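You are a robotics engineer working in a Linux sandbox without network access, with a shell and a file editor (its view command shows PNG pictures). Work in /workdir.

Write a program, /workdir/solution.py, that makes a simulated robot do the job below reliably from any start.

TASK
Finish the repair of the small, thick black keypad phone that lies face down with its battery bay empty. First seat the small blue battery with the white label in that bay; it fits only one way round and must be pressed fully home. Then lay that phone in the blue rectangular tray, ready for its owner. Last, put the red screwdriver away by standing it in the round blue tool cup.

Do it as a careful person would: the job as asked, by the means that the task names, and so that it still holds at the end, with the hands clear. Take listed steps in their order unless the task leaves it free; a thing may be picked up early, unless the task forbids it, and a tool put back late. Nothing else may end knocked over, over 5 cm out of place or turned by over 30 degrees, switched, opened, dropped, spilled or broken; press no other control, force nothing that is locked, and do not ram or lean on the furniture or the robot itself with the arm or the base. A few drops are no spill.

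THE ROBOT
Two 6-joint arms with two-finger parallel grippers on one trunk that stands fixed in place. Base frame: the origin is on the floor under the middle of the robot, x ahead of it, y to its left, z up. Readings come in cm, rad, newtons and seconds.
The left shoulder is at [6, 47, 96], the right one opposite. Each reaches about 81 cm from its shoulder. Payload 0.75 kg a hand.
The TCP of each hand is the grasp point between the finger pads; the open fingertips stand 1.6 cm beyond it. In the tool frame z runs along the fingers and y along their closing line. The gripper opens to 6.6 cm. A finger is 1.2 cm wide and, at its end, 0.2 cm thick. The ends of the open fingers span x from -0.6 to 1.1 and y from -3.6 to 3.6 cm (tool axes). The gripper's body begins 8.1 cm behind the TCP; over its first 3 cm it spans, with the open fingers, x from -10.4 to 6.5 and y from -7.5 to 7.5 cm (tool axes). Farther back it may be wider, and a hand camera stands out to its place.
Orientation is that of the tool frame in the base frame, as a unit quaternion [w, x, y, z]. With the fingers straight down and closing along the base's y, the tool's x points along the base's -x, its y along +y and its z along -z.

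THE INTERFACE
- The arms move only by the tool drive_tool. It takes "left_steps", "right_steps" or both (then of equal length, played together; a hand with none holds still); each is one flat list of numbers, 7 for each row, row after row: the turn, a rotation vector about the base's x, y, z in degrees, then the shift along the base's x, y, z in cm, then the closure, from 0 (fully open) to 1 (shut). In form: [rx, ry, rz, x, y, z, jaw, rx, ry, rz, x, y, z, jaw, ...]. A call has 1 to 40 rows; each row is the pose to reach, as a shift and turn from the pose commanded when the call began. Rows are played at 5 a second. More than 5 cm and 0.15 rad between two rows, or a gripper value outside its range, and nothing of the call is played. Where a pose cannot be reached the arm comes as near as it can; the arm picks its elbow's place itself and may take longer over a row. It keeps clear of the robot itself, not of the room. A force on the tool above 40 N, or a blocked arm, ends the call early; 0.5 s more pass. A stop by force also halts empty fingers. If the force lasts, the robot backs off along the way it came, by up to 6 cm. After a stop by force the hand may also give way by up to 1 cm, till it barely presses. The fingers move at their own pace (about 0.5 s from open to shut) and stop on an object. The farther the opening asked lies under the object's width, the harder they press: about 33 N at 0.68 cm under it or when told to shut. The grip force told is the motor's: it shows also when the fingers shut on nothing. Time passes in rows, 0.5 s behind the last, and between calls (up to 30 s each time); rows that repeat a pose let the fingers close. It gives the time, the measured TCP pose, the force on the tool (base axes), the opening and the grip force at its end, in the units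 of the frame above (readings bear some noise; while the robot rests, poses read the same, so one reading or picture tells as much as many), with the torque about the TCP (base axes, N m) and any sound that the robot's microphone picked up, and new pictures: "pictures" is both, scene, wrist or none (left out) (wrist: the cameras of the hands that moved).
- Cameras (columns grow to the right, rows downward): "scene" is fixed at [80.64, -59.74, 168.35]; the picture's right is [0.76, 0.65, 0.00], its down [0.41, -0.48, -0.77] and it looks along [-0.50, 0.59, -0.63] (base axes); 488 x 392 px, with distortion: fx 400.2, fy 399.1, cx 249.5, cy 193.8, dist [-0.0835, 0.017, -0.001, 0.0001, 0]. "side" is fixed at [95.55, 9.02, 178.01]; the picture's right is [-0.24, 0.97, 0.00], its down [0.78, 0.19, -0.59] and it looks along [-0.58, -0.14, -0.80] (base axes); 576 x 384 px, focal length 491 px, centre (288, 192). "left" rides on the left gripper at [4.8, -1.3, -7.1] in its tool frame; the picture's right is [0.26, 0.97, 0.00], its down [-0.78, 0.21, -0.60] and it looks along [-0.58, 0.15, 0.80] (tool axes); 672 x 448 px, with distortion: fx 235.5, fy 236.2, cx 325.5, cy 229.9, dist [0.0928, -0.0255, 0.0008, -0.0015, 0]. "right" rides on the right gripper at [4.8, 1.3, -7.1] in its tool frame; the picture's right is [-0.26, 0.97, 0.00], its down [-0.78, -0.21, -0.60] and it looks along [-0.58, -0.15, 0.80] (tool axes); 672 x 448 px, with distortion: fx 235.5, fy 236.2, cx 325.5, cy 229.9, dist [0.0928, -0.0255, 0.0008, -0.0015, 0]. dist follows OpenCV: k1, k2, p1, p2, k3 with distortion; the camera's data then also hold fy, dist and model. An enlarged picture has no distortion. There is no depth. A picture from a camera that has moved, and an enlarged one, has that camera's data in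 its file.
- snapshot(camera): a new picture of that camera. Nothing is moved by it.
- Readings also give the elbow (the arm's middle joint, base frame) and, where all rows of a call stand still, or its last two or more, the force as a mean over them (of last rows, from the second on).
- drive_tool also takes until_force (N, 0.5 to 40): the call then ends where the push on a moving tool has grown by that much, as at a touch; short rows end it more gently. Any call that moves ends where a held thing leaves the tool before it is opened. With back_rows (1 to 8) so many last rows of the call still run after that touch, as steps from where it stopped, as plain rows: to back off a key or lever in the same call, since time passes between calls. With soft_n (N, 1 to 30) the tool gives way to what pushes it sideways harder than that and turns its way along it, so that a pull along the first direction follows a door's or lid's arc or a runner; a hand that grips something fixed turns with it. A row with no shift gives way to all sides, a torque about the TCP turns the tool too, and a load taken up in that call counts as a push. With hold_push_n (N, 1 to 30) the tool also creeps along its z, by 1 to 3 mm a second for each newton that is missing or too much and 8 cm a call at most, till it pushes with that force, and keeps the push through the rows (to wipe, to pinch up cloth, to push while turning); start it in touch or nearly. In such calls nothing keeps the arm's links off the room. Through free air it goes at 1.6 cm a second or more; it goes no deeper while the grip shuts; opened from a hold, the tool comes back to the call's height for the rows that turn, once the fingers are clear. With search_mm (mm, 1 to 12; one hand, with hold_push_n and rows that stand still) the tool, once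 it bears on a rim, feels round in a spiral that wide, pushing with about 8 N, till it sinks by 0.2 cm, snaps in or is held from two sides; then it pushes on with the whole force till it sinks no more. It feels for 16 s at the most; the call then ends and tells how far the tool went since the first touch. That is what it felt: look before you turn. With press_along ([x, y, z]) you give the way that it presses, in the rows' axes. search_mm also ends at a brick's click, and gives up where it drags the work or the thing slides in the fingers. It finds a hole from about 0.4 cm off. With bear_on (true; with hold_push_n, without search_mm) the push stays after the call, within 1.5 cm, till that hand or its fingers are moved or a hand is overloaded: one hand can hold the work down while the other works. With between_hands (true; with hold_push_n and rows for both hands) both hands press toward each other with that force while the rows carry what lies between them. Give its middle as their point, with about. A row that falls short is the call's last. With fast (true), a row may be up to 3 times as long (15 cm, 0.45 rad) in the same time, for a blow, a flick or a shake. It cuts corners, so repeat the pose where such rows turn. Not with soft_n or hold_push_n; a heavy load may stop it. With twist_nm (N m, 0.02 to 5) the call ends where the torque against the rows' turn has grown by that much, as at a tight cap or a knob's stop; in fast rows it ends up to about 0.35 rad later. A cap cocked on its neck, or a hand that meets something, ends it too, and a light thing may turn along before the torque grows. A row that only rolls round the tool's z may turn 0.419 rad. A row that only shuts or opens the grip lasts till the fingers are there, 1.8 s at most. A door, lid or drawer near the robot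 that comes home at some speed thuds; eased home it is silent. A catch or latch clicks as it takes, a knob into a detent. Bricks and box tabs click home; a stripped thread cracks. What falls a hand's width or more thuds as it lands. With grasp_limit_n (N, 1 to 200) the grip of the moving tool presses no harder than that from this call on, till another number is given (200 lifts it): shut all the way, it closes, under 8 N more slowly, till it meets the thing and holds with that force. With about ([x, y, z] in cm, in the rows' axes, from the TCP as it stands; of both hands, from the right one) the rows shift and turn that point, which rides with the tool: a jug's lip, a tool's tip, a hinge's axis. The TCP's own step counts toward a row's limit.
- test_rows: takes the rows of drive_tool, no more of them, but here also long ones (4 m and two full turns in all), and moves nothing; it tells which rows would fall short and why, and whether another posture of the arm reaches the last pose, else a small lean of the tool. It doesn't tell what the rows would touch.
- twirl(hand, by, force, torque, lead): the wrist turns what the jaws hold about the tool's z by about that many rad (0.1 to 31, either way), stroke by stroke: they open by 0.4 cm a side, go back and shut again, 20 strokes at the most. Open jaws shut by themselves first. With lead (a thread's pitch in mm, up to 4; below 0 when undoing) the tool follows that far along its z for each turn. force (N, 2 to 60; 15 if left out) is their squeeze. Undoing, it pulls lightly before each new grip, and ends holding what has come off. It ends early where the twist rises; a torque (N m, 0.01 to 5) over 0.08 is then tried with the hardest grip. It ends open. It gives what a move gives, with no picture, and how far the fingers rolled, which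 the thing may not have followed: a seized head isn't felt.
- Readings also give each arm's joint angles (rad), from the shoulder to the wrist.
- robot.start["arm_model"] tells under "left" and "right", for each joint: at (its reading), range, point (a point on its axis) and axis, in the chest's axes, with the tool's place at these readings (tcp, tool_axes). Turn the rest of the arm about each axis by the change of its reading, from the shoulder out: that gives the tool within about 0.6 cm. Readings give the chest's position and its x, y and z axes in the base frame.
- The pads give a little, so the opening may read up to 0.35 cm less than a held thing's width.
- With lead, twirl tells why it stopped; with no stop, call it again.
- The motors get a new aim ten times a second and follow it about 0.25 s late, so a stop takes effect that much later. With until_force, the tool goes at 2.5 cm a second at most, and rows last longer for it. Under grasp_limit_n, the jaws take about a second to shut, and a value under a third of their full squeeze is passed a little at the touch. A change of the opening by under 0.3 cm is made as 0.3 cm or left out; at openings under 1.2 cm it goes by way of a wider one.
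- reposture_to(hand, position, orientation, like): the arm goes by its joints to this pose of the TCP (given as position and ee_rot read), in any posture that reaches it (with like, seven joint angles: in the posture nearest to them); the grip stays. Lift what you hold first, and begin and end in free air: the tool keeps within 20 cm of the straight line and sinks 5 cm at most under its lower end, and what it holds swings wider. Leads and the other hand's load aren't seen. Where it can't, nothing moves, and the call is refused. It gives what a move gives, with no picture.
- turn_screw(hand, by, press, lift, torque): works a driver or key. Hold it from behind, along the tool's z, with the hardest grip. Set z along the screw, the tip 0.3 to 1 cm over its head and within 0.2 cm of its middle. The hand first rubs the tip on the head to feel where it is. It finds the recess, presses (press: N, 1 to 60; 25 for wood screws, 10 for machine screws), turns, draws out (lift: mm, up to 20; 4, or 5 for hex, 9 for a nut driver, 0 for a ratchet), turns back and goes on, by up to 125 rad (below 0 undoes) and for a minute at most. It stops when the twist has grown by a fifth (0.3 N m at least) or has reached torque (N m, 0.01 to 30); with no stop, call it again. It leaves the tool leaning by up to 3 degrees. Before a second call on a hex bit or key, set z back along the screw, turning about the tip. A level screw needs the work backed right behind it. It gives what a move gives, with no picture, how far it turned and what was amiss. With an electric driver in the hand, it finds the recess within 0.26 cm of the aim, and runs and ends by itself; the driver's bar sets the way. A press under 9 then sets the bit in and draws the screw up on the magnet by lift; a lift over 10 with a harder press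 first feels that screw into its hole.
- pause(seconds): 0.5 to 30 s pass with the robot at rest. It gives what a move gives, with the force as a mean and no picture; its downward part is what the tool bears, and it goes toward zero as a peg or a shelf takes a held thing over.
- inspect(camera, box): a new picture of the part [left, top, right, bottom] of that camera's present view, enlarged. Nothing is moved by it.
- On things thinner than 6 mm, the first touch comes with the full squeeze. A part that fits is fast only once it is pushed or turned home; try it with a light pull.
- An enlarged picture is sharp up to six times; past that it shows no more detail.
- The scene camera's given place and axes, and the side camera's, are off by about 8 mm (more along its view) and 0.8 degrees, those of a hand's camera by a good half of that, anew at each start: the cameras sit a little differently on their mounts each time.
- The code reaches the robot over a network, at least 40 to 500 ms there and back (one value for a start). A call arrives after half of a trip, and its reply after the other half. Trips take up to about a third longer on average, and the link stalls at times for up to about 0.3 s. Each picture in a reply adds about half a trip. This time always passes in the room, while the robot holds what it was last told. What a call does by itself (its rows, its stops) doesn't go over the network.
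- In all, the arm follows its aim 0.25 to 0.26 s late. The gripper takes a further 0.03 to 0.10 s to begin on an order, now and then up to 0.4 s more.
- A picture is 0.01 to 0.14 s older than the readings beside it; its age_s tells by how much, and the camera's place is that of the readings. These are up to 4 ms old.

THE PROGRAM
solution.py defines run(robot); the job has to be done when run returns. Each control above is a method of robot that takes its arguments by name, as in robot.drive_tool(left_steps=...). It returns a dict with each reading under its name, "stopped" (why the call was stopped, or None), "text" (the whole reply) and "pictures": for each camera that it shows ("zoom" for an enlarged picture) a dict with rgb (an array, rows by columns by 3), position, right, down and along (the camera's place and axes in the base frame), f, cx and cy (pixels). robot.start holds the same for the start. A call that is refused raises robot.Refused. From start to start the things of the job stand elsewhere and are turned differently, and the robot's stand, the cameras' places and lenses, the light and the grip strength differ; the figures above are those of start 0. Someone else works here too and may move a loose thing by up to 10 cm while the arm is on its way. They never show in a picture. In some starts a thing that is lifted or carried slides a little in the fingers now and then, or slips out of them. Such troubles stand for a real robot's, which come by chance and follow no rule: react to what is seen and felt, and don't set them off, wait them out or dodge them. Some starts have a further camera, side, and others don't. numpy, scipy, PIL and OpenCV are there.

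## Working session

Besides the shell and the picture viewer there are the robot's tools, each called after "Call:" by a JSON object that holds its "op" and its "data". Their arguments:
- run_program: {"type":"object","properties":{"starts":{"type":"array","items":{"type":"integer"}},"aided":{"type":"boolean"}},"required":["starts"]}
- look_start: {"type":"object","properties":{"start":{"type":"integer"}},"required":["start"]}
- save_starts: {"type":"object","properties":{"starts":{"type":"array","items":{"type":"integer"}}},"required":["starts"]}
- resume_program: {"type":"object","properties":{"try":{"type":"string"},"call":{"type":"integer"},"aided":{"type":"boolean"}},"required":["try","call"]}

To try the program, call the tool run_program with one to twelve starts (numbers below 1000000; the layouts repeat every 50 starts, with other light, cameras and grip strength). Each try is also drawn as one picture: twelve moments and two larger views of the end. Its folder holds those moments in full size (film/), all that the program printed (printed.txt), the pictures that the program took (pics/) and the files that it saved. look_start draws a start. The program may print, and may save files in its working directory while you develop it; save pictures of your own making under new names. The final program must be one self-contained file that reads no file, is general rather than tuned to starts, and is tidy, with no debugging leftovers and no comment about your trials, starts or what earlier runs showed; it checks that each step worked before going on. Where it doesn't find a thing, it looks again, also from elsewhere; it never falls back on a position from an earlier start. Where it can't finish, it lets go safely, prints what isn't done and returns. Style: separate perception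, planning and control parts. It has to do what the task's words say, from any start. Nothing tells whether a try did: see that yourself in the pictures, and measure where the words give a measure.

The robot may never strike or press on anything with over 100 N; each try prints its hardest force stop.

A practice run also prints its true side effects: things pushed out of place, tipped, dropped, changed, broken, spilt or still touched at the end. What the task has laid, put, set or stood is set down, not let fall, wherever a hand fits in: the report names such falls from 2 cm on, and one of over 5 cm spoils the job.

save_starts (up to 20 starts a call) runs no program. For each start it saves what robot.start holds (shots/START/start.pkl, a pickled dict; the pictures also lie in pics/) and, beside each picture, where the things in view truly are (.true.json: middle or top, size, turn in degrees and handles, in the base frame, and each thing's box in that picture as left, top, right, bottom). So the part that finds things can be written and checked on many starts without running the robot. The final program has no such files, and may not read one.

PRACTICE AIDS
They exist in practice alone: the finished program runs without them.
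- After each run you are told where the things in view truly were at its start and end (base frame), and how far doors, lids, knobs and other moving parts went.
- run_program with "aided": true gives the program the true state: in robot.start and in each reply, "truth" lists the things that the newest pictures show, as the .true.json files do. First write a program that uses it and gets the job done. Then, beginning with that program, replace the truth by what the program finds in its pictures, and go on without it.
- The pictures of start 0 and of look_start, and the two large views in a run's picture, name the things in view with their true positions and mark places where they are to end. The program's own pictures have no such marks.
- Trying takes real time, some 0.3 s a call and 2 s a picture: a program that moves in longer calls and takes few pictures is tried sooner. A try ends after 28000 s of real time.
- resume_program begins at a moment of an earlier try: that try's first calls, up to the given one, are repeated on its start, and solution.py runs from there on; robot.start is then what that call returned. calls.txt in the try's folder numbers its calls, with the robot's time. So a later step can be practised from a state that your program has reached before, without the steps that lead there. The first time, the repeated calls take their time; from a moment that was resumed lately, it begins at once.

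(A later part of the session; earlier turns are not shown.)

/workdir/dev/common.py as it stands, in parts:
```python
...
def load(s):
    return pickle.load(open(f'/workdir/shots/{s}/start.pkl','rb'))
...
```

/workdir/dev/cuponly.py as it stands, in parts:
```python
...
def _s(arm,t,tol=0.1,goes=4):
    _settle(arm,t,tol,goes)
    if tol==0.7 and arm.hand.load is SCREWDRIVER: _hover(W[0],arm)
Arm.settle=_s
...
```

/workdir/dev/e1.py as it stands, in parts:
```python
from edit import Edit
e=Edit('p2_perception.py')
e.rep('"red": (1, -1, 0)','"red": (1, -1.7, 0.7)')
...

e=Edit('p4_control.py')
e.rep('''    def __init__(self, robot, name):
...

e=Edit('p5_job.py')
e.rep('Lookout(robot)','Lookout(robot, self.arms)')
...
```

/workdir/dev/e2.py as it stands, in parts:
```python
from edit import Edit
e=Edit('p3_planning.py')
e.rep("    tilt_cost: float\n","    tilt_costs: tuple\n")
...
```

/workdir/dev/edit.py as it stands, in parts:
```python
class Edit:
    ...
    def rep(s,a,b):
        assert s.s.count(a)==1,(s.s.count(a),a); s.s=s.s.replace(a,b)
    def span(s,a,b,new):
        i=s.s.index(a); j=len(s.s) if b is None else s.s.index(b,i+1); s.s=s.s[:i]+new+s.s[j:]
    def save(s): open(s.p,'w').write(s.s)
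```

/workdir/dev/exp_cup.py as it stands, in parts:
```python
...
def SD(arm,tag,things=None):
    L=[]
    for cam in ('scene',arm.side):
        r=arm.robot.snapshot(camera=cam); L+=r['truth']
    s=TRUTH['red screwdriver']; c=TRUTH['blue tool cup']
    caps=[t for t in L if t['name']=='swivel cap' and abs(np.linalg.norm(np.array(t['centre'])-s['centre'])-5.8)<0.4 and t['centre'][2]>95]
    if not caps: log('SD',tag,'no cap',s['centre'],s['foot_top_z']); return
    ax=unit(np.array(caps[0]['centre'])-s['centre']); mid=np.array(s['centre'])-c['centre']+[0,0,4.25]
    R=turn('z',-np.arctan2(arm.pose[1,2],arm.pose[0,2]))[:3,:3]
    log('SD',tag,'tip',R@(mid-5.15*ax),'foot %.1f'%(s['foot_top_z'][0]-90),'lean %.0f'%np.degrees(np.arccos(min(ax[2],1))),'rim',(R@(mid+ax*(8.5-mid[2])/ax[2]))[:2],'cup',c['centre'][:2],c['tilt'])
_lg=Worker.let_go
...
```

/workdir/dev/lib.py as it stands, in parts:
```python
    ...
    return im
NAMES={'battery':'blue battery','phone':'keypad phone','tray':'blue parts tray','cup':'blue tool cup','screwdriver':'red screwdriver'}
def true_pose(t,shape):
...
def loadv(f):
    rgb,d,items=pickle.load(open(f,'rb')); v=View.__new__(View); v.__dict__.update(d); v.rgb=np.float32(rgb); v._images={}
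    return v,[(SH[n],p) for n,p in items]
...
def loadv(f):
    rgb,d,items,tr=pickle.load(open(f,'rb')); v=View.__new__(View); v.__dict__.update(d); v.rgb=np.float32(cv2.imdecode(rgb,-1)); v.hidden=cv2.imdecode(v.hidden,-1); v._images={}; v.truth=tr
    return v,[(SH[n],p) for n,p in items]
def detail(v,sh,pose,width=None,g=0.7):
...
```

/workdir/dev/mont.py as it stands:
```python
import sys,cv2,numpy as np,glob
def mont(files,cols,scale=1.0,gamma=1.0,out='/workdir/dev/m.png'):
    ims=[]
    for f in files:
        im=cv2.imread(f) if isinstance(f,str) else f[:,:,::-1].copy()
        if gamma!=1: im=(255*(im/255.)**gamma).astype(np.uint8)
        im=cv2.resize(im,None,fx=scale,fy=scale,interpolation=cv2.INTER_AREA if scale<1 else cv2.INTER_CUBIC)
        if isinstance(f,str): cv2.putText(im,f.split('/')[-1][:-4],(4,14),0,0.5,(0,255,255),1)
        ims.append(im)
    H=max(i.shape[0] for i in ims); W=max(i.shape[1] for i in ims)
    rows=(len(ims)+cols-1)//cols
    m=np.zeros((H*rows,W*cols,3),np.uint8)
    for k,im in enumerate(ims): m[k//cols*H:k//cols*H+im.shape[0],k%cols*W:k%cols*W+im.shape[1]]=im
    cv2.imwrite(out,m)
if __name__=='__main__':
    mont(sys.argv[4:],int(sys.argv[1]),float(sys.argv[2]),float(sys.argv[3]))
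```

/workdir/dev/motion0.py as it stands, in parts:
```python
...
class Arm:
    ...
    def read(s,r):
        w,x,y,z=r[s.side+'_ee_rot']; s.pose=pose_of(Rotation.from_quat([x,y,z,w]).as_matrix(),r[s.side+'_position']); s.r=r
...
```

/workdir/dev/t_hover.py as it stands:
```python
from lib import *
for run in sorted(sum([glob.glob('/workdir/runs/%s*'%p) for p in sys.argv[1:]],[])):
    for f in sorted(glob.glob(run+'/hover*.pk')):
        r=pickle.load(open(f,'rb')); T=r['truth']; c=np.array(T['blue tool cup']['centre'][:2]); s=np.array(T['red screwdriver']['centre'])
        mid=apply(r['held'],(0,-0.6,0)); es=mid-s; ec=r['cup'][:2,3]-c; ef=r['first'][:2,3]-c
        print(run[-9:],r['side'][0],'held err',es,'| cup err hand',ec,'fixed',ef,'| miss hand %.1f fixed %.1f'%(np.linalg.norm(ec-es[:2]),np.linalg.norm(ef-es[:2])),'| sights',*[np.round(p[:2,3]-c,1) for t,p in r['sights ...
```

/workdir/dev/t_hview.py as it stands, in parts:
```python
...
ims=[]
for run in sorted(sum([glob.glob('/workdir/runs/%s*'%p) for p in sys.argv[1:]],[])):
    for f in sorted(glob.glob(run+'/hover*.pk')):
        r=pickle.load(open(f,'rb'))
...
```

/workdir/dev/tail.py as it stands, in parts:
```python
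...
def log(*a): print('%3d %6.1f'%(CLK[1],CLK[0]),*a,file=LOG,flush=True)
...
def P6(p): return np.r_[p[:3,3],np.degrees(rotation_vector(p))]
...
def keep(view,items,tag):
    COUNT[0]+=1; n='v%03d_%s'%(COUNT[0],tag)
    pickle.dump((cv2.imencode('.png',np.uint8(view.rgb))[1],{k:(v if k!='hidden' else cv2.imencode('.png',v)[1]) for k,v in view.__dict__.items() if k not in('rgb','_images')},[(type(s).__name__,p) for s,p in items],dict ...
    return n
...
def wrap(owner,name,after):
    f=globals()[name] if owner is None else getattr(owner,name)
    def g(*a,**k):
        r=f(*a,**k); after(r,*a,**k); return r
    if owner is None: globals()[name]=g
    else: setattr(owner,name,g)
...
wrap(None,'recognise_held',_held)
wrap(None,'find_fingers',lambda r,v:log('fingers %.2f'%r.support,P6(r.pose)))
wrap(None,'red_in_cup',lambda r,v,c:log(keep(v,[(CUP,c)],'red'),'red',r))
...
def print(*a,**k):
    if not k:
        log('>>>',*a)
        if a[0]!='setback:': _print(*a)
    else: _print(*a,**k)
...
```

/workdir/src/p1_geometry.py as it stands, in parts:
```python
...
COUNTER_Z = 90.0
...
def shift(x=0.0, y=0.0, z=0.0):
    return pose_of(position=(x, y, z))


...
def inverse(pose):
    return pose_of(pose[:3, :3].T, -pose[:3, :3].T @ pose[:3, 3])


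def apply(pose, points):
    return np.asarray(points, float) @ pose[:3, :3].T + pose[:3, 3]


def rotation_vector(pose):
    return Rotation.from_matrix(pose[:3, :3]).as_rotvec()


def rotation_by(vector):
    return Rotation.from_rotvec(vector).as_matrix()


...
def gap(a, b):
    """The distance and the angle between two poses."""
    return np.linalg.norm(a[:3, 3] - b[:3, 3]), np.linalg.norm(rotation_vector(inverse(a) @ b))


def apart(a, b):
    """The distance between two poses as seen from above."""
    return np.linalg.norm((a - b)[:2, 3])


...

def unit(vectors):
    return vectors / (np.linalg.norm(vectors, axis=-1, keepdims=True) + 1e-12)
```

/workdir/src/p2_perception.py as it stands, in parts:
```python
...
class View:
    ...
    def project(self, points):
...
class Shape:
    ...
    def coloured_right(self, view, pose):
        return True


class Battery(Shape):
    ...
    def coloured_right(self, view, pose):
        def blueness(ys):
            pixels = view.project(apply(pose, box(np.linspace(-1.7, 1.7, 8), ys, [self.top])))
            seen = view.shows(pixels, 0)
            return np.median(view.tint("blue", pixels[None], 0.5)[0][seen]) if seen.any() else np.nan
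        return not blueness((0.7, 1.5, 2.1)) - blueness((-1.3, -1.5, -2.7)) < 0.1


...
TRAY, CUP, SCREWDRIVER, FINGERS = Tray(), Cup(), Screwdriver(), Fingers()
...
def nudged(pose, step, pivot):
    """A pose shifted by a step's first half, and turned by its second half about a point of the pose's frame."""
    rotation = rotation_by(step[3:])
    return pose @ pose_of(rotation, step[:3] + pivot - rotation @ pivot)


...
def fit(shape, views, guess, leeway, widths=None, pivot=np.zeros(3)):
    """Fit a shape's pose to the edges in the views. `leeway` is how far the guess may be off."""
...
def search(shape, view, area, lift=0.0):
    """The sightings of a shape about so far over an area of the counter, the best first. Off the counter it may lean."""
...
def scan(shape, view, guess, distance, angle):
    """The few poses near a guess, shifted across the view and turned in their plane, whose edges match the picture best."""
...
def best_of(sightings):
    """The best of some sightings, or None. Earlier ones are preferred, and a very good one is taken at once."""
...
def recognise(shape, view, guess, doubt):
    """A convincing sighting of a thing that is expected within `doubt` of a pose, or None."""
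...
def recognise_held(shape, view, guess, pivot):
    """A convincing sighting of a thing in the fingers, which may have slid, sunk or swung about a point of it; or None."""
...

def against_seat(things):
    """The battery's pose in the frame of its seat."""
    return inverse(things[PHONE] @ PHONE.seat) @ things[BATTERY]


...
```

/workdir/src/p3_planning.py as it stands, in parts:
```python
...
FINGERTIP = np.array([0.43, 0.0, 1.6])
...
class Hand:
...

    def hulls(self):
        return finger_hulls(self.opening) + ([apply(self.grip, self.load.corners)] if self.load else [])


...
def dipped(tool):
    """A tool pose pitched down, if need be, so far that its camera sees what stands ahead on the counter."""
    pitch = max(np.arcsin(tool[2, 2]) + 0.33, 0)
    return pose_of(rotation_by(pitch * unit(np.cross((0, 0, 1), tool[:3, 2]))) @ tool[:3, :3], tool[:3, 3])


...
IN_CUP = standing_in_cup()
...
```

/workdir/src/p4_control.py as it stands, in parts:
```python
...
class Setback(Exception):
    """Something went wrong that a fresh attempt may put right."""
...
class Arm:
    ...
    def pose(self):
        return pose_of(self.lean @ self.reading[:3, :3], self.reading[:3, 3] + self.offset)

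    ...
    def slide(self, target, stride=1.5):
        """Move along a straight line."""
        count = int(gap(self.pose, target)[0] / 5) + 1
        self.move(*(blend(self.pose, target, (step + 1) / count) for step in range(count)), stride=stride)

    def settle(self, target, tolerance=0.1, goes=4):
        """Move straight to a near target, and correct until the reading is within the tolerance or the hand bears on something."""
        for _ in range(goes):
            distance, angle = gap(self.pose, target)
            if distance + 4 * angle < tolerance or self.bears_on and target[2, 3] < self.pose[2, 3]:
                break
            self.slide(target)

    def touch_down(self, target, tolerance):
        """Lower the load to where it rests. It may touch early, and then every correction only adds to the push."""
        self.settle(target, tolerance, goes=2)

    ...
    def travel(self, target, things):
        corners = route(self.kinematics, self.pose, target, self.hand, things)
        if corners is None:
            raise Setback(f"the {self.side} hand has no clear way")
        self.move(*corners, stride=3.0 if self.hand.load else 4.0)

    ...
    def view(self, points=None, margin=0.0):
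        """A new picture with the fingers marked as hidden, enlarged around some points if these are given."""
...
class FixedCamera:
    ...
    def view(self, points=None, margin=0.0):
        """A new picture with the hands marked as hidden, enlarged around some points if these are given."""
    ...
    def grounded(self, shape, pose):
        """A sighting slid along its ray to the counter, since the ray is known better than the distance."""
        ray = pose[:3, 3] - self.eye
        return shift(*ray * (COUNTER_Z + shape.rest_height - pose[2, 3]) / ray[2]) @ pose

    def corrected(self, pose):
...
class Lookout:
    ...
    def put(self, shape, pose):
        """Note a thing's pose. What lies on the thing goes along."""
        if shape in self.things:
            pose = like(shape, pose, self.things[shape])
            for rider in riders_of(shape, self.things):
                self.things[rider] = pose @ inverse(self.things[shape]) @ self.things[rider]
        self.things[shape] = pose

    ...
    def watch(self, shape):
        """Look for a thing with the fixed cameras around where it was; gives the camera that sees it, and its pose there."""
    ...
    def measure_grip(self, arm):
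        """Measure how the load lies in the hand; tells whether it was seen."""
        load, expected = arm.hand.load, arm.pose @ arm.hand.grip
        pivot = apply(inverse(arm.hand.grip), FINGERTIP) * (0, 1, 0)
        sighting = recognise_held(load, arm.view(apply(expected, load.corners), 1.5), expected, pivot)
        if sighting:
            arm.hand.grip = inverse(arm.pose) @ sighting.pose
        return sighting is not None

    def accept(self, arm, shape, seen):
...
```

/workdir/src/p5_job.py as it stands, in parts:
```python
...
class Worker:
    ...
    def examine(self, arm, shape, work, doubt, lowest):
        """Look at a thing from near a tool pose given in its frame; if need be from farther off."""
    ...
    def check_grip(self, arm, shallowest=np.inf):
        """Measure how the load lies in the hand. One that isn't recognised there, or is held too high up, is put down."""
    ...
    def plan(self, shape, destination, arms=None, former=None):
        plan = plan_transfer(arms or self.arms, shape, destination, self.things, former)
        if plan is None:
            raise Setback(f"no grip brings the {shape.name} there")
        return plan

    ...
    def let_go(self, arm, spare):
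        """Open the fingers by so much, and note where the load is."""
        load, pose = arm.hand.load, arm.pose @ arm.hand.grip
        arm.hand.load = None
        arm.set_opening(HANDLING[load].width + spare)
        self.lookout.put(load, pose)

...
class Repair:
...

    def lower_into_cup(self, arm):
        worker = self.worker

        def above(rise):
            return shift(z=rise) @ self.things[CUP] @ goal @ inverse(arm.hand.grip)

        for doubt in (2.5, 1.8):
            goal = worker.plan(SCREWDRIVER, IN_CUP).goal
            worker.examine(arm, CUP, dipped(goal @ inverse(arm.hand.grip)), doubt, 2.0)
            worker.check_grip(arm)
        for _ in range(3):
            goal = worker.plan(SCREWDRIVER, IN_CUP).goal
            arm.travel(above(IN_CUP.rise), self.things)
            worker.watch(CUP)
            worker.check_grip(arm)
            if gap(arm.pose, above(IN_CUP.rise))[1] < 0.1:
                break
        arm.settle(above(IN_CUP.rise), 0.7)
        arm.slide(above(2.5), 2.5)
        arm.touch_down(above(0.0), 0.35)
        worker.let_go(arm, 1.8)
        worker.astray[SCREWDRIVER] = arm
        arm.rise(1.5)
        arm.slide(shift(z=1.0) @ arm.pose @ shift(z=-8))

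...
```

```bash
cd /workdir/dev && cat > t_hang.py <<'EOF'
from lib import *
def hanging(view, guess, pivot):
    starts = [start for swing in (0, 0.2, -0.2) for start in scan(SCREWDRIVER, view, nudged(guess, np.array([0, 0, 0, swing, 0, 0]), pivot), 3.0, 0.1)]
    out=[]
    for start in starts:
        ray=start[:3,3]-view.eye
        start=shift(*ray*(guess[2,3]-start[2,3])/ray[2])@start
        out.append(fit(SCREWDRIVER, [view], start, (1.5, 0.2, 1.5, 0.1, 0.02, 0.05), SCREWDRIVER.search_widths[1:], pivot))
    return out
ims=[]
for run in sorted(sum([glob.glob('/workdir/runs/%s*'%p) for p in sys.argv[1:]],[])):
    for f in sorted(glob.glob(run+'/hover*.pk')):
        r=pickle.load(open(f,'rb')); T=r['truth']; c=np.array(T['blue tool cup']['centre'][:2]); s=np.array(T['red screwdriver']['centre'])
        pivot=apply(inverse(r['held'])@r['tool'],FINGERTIP)*(0,1,0)
        def err(p): return (apply(p,(0,-0.6,0))-np.r_[r['cup'][:2,3],0])-(s-np.r_[c,0])
        print(run[-9:],'prior',err(r['held']),'lean %.0f true %.0f'%(np.degrees(np.arccos(-r['held'][2,1])),T['red screwdriver']['tilt']-90))
        for name,n,cup,off,seen in r['views']:
            v,it=loadv(run+'/'+n+'.pkl'); t0=time.time()
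            sg=recognise(CUP,v,r['cup'],2.0)
            if sg is None: print('   ',name,'no cup',cup is not None); continue
            ray=sg.pose[:3,3]-v.eye; cp=shift(*ray*(COUNTER_Z-sg.pose[2,3])/ray[2])@sg.pose
            v.pose=shift(*(r['cup']-cp)[:3,3])@v.pose; v.hidden[:]=0
            out=hanging(v,r['held'],pivot); b=max(out,key=lambda x:x.support)
            print('   ',name,'cup sup %.2f'%sg.support,'sup',np.sort([x.support for x in out])[::-1][:5],'col',SCREWDRIVER.coloured_right(v,b.pose),'err',err(b.pose),'lean %.0f'%np.degrees(np.arccos(-b.pose[2,1])),'%.1fs'%(time.time()-t0))
            im=detail(v,SCREWDRIVER,b.pose,g=0.9); u=v.project(apply(b.pose,(0,-1,0))).astype(int); im=np.pad(im,((200,200),(200,200),(0,0)))[u[1]+70:u[1]+330,u[0]+110:u[0]+290].copy()
            cv2.putText(im,run[-4:]+name[:2],(5,20),0,0.7,(255,255,0),2); ims.append(im)
mont(ims,8,1.35)
EOF
python t_hang.py 038
```

```text
start1009 prior [-0.6   0.9  -0.12] lean 8 true -5
    side cup sup 0.95 sup [0.53 0.53 0.44 0.34 0.28] col True err [ 0.29 -0.07 -0.11] lean 6 0.6s
    scene cup sup 0.99 sup [0.66 0.62 0.52 0.47 0.44] col True err [-0.16  0.18 -0.13] lean 5 0.5s
_start227 prior [-0.01  0.42  0.64] lean 14 true -6
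    side cup sup 0.94 sup [0.56 0.37 0.25 0.23 0.22] col True err [ 0.53 -0.37  0.67] lean 4 0.5s
    scene cup sup 0.98 sup [0.33 0.33 0.28 0.22 0.22] col False err [ 0.04 -0.3   0.66] lean 5 0.5s
_start249 prior [ 1.55 -0.77 -0.11] lean 8 true -5
    side cup sup 0.96 sup [0.62 0.6  0.51 0.38 0.35] col True err [-0.16  0.16 -0.13] lean 5 0.6s
    scene cup sup 1.00 sup [0.66 0.6  0.53 0.47 0.46] col True err [ 0.35 -0.1  -0.11] lean 5 0.5s
_start300 prior [-0.22  0.53  0.38] lean 8 true -7
    side cup sup 0.97 sup [0.67 0.57 0.51 0.48 0.34] col True err [ 0.15 -0.02  0.37] lean 7 0.6s
    scene cup sup 0.99 sup [0.78 0.7  0.6  0.53 0.5 ] col True err [ 0.19 -0.08  0.37] lean 7 0.6s
_start301 prior [-0.53 -0.77  0.61] lean 8 true 9
    side cup sup 0.82 sup [0.68 0.59 0.5  0.47 0.46] col True err [ 0.03 -0.15  0.62] lean 10 0.9s
    scene cup sup 0.96 sup [0.66 0.58 0.4  0.39 0.38] col True err [0.34 0.39 0.61] lean 7 0.5s
_start302 prior [ 0.12 -0.21  0.6 ] lean 8 true -5
    side cup sup 0.99 sup [0.74 0.59 0.55 0.51 0.46] col True err [ 0.13 -0.19  0.61] lean 6 0.5s
    scene cup sup 0.96 sup [0.66 0.35 0.28 0.24 0.23] col True err [-0.   -0.17  0.61] lean 6 0.5s
_start303 prior [0.16 0.18 0.48] lean 8 true -5
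    side no cup False
    scene cup sup 0.97 sup [0.82 0.67 0.63 0.58 0.55] col True err [ 0.17 -0.39  0.51] lean 7 0.5s
_start304 prior [ 0.11 -0.4   0.56] lean 8 true -5
    side cup sup 1.00 sup [0.71 0.53 0.51 0.47 0.39] col True err [ 0.43 -0.35  0.58] lean 7 0.6s
    scene cup sup 0.95 sup [0.43 0.31 0.28 0.26 0.26] col True err [0.1  0.   0.54] lean 6 0.5s
_start305 prior [-0.37 -0.02  0.49] lean 8 true 11
    side cup sup 0.90 sup [0.83 0.74 0.71 0.64 0.62] col True err [0.29 0.05 0.49] lean 8 0.8s
    scene cup sup 0.94 sup [0.77 0.38 0.38 0.33 0.28] col True err [-0.09 -0.16  0.5 ] lean 10 0.5s
_start306 prior [ 0.24 -2.14 -0.03] lean 7 true 12
    side cup sup 1.00 sup [0.4  0.39 0.26 0.23 0.22] col True err [ 0.12  0.5  -0.01] lean 9 0.5s
    scene cup sup 0.91 sup [0.74 0.42 0.37 0.33 0.29] col True err [-0.21  0.07  0.06] lean 11 0.5s
_start307 prior [ 0.09 -0.72  0.25] lean 9 true -9
    side cup sup 0.99 sup [0.7  0.38 0.34 0.28 0.27] col True err [0.1  0.08 0.26] lean 8 0.5s
    scene cup sup 1.00 sup [0.69 0.31 0.24 0.22 0.22] col True err [0.27 0.1  0.26] lean 9 0.5s
_start308 prior [-0.3  -0.27  0.75] lean 7 true -6
    side cup sup 1.00 sup [0.84 0.77 0.74 0.57 0.54] col True err [-0.01 -0.22  0.74] lean 6 0.5s
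    scene cup sup 0.96 sup [0.72 0.65 0.62 0.62 0.49] col True err [ 0.2  -0.2   0.73] lean 7 0.5s
```

View /workdir/dev/m.png

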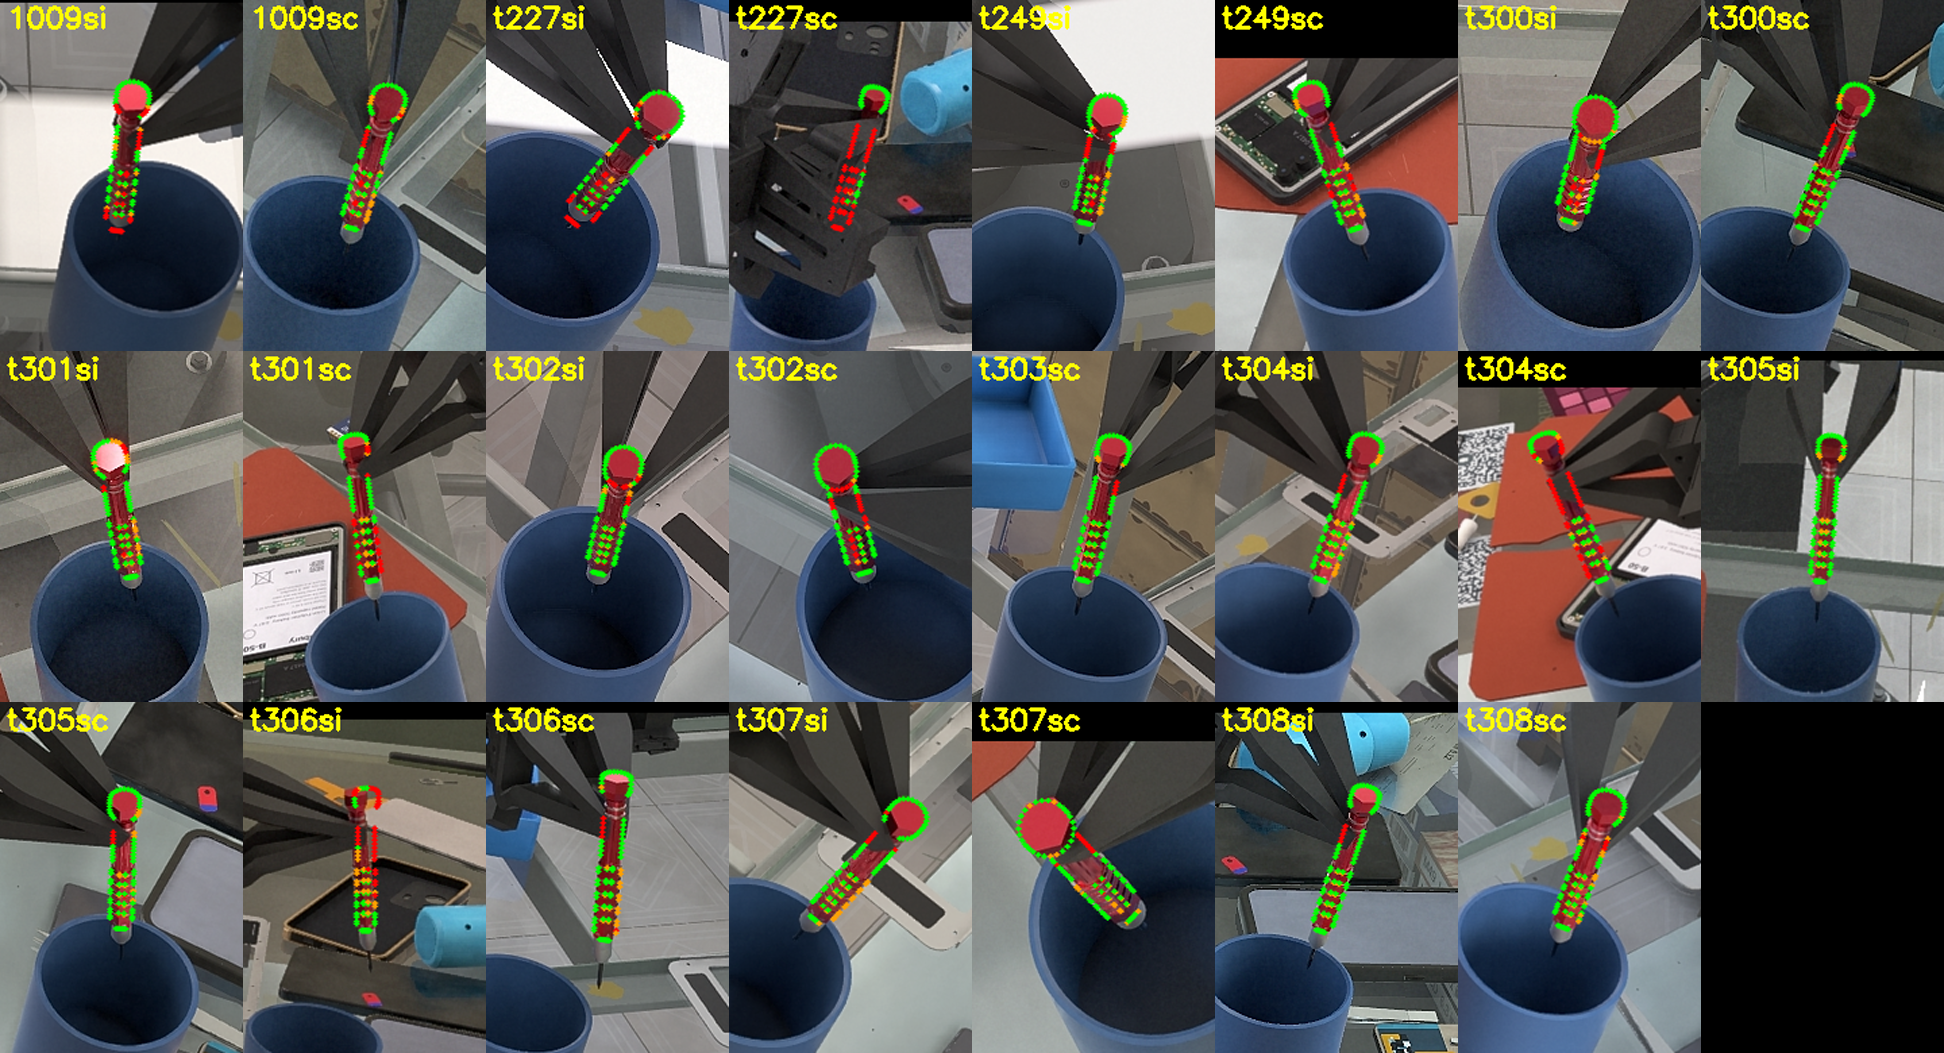

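```bash
cd /workdir && python - <<'EOF'
import glob,re,numpy as np,pickle
np.set_printoptions(suppress=True,precision=2,linewidth=170)
D=[];Z=[]
def vec(s): return np.array([float(x) for x in re.search(r'\[([^\]]*)\]',s).group(1).split()])
for f in sorted(glob.glob('runs/03[1-8]_*/log.txt')):
    L=open(f).read().split('\n'); last={}; prev=''; first=None
    for i,l in enumerate(L):
        if '  lean ' in l:
            side=l.split()[3]; v=np.r_[vec(l),float(l.split()[-1])]
            if '_Cup' in L[i-1]:
                if first is None and side in last: first=last[side]
                end=v
            last[side]=v
    if first is not None: D.append(end-first)
    idx=[i for i,l in enumerate(L) if 'LET GO' in l]
    if idx:
        j=idx[-1]; k=j-1
        while k>0 and 'slide' in L[k-1] : k-=1
        Z.append((f[5:-8],[round(vec(l)[2],2) for l in L[k:j] if 'slide' in l]))
D=np.array(D); print(len(D),'mean',D.mean(0),'sd',D.std(0),'max',np.abs(D).max(0)); print(np.sort(D[:,3]))
z=np.array([r[0] for n,r in Z if r]); print(np.sort(z)); print([x for x in Z if x[1] and x[1][0]>0.8])
z=np.array([r[-1] for n,r in Z if r]); print(np.sort(z))
print([ (s,list(pickle.load(open(s,'rb'))['pictures'])) for s in glob.glob('shots/*/start.pkl') if 'side' not in pickle.load(open(s,'rb'))['pictures']].__len__(), len(glob.glob('shots/*/start.pkl')))
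EOF
```

```text
73 mean [-0.09  0.76  0.01  0.17] sd [2.35 2.03 0.07 0.67] max [5.65 5.53 0.17 2.79]
[-1.56 -1.21 -0.93 -0.82 -0.68 -0.66 -0.66 -0.58 -0.56 -0.56 -0.53 -0.51 -0.49 -0.41 -0.34 -0.29 -0.29 -0.28 -0.26 -0.24 -0.21 -0.2  -0.15 -0.14 -0.12 -0.06 -0.01 -0.01
  0.01  0.06  0.06  0.08  0.09  0.09  0.11  0.15  0.16  0.17  0.19  0.21  0.24  0.28  0.32  0.32  0.33  0.39  0.4   0.4   0.41  0.42  0.44  0.53  0.58  0.58  0.59  0.61
  0.62  0.64  0.68  0.73  0.76  0.76  0.78  0.79  0.8   0.87  0.87  0.89  0.93  0.96  1.27  1.93  2.79]
[-0.53 -0.27 -0.16 -0.16 -0.13 -0.1  -0.1  -0.07 -0.06 -0.06 -0.02  0.04  0.04  0.06  0.06  0.07  0.08  0.09  0.09  0.09  0.1   0.11  0.11  0.13  0.14  0.16  0.17  0.18
  0.18  0.19  0.19  0.19  0.19  0.2   0.2   0.21  0.22  0.22  0.25  0.25  0.25  0.25  0.26  0.26  0.28  0.28  0.28  0.28  0.31  0.34  0.35  0.35  0.35  0.37  0.38  0.38
  0.41  0.43  0.44  0.45  0.46  0.47  0.49  0.49  0.49  0.49  0.5   0.51  0.57  0.6   0.63  0.77  2.13  2.33]
[('037_start1009', [np.float64(2.33), np.float64(0.22)]), ('038_start306', [np.float64(2.13), np.float64(-1.6), np.float64(-1.03)])]
[-1.03 -0.36 -0.22 -0.22 -0.21 -0.17 -0.13 -0.13 -0.12 -0.1  -0.07 -0.07 -0.06 -0.06 -0.05 -0.04 -0.04 -0.03 -0.03 -0.01 -0.01  0.   -0.    0.01  0.01  0.02  0.02  0.03
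  0.03  0.03  0.04  0.05  0.06  0.07  0.08  0.08  0.08  0.08  0.08  0.09  0.09  0.1   0.1   0.1   0.11  0.11  0.11  0.11  0.11  0.13  0.13  0.15  0.15  0.16  0.16  0.16
  0.17  0.17  0.18  0.19  0.21  0.21  0.22  0.22  0.22  0.23  0.24  0.25  0.28  0.29  0.33  0.39  0.63  0.66]
0 50
```

```bash
cd /workdir/dev && cat > e.py <<'EOF'
from edit import Edit
e=Edit('p1_geometry.py')
e.rep('''def unit(vectors):''','''def slid_to(height, pose, eye):
    """A pose slid along the ray from an eye until it is at a height."""
    ray = pose[:3, 3] - eye
    return shift(*ray * (height - pose[2, 3]) / ray[2]) @ pose


def unit(vectors):''')
e.save()

e=Edit('p2_perception.py')
e.rep('''def against_seat(things):''','''def recognise_hanging(view, guess, pivot):
    """A convincing sighting from afar of the screwdriver as it hangs from the fingers, at the height of a guess; or None."""
    view.hidden[:] = 0
    swung = (nudged(guess, np.array([0, 0, 0, swing, 0, 0]), pivot) for swing in (0, 0.2, -0.2, 0.4, -0.4))
    starts = (slid_to(guess[2, 3], start, view.eye) for pose in swung for start in scan(SCREWDRIVER, view, pose, 3.2, 0.1))
    sightings = (fit(SCREWDRIVER, [view], start, (1.5, 0.2, 1.5, 0.1, 0.02, 0.05), SCREWDRIVER.search_widths[1:], pivot) for start in starts)
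    return best_of(sighting for sighting in sightings if sighting.support > 0.4 and SCREWDRIVER.coloured_right(view, sighting.pose))


def against_seat(things):''')
e.save()

e=Edit('p3_planning.py')
e.rep('''    def hulls(self):
        return finger''','''    def pivot(self):
        """The point of the load's long axis that lies between the fingertips."""
        return apply(inverse(self.grip), FINGERTIP) * (0, 1, 0)

    def hulls(self):
        return finger''')
e.save()

e=Edit('p4_control.py')
e.rep('''        ray = pose[:3, 3] - self.eye
        return shift(*ray * (COUNTER_Z + shape.rest_height - pose[2, 3]) / ray[2]) @ pose
''','''        return slid_to(COUNTER_Z + shape.rest_height, pose, self.eye)
''')
e.rep('''        pivot = apply(inverse(arm.hand.grip), FINGERTIP) * (0, 1, 0)
        sighting = recognise_held(load, arm.view(apply(expected, load.corners), 1.5), expected, pivot)
        if sighting:
            arm.hand.grip = inverse(arm.pose) @ sighting.pose
        return sighting is not None
''','''        sighting = recognise_held(load, arm.view(apply(expected, load.corners), 1.5), expected, arm.hand.pivot())
        if sighting:
            arm.hand.grip = inverse(arm.pose) @ sighting.pose
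        return sighting is not None

    def measure_over_cup(self, camera, arm):
        """Measure with a fixed camera how the held screwdriver hangs over the cup; tells whether both were seen.

        Its turn is taken as a swing in the grip and a lean of the arm, and the cup is noted where it then is for that arm.
        """
        held, cup, pivot = arm.pose @ arm.hand.grip, self.things[CUP], arm.hand.pivot()
        view = camera.view(np.vstack([apply(held, SCREWDRIVER.corners), apply(cup, CUP.corners)]), 4.0)
        sighting = recognise(CUP, view, cup, 2.0)
        if sighting:
            to_camera = shift(*(camera.grounded(CUP, sighting.pose) - cup)[:3, 3])
            sighting = recognise_hanging(view, to_camera @ held, pivot)
        if sighting:
            swing, _, roll = rotation_vector(inverse(held) @ sighting.pose)
            arm.hand.grip = nudged(arm.hand.grip, np.array([0, 0, 0, swing, 0, 0]), pivot)
            arm.lean = rotation_by(roll * held[:3, 2]) @ arm.lean
            self.put(CUP, shift(*(to_camera @ arm.pose @ arm.hand.grip - sighting.pose)[:2, 3]) @ cup)
        return sighting is not None
''')
e.save()

e=Edit('p5_job.py')
e.span('    def lower_into_cup(self, arm):','        worker.let_go(arm, 1.8)','''    def aim_at_cup(self, arm):
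        """Bring the held screwdriver over the cup; gives the tool's pose with it standing inside.

        Where no fixed camera shows both, the hand's camera looks at the cup from beside it.
        """
        worker = self.worker

        def inside():
            return self.things[CUP] @ goal @ inverse(arm.hand.grip)

        for attempt in range(5):
            goal = worker.plan(SCREWDRIVER, IN_CUP).goal
            arm.travel(shift(z=IN_CUP.rise) @ inside(), self.things)
            worker.watch(CUP)
            worker.check_grip(arm)
            seen = [self.lookout.measure_over_cup(camera, arm) for camera in self.lookout.cameras]
            if attempt == 0 and not any(seen):
                for doubt in (2.5, 1.8):
                    worker.examine(arm, CUP, dipped(goal @ inverse(arm.hand.grip)), doubt, 2.0)
            elif apart(arm.pose, inside()) < 1.2 and gap(arm.pose, inside())[1] < 0.12:
                return inside()
        raise Setback("the screwdriver cannot be brought over the cup")

    def lower_into_cup(self, arm):
        worker, tool = self.worker, self.aim_at_cup(arm)
        arm.settle(shift(z=IN_CUP.rise) @ tool, 0.5)
        for rise in (6.0, 2.5):
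            arm.slide(shift(z=rise) @ tool, 2.5)
            if (arm.pose - tool)[2, 3] > rise + 1.2:
                arm.rise(IN_CUP.rise - rise)
                raise Setback("the screwdriver meets the cup's rim")
        arm.touch_down(tool, 0.35)
''')
e.save()

s=open('tail.py').read()
s=s.replace("wrap(None,'find_fingers'","""def _hang(r,view,guess,pivot):
    n=keep(view,[(SCREWDRIVER,r.pose if r else guess),(SCREWDRIVER,guess)],'hang'+('' if r else '_FAIL'))
    log(n,*(('sup %.2f'%r.support,'delta',P6(inverse(guess)@r.pose)) if r else ()))
wrap(None,'recognise_hanging',_hang)
wrap(None,'find_fingers'""")
open('tail.py','w').write(s)
s=open('cuponly.py').read().replace('tol==0.7','tol==0.5'); open('cuponly.py','w').write(s)
s=open('t_hover.py').read()
s=s[:s.index("        mid=apply")]+"""        mid=apply(r['held'],(0,-0.6,0)); es=mid-s; ec=r['cup'][:2,3]-c
        print(run[-9:],r['side'][0],'held err',es,'| cup err',ec,'| miss %.1f'%np.linalg.norm(ec-es[:2]),'lean %.0f true %.0f'%(np.degrees(np.arccos(-r['held'][2,1])),abs(T['red screwdriver']['tilt']-90)),'hand sights',len(r['sights']))
"""
open('t_hover.py','w').write(s)
EOF
python e.py && cd .. && grep -n "0\.5)" src/p5_job.py | grep settle; dev/build.sh dev/tail.py dev/cuponly.py
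```

```text
212:        arm.settle(shift(z=0.5) @ tool, 0.25)
423:        arm.settle(shift(z=IN_CUP.rise) @ tool, 0.5)
```

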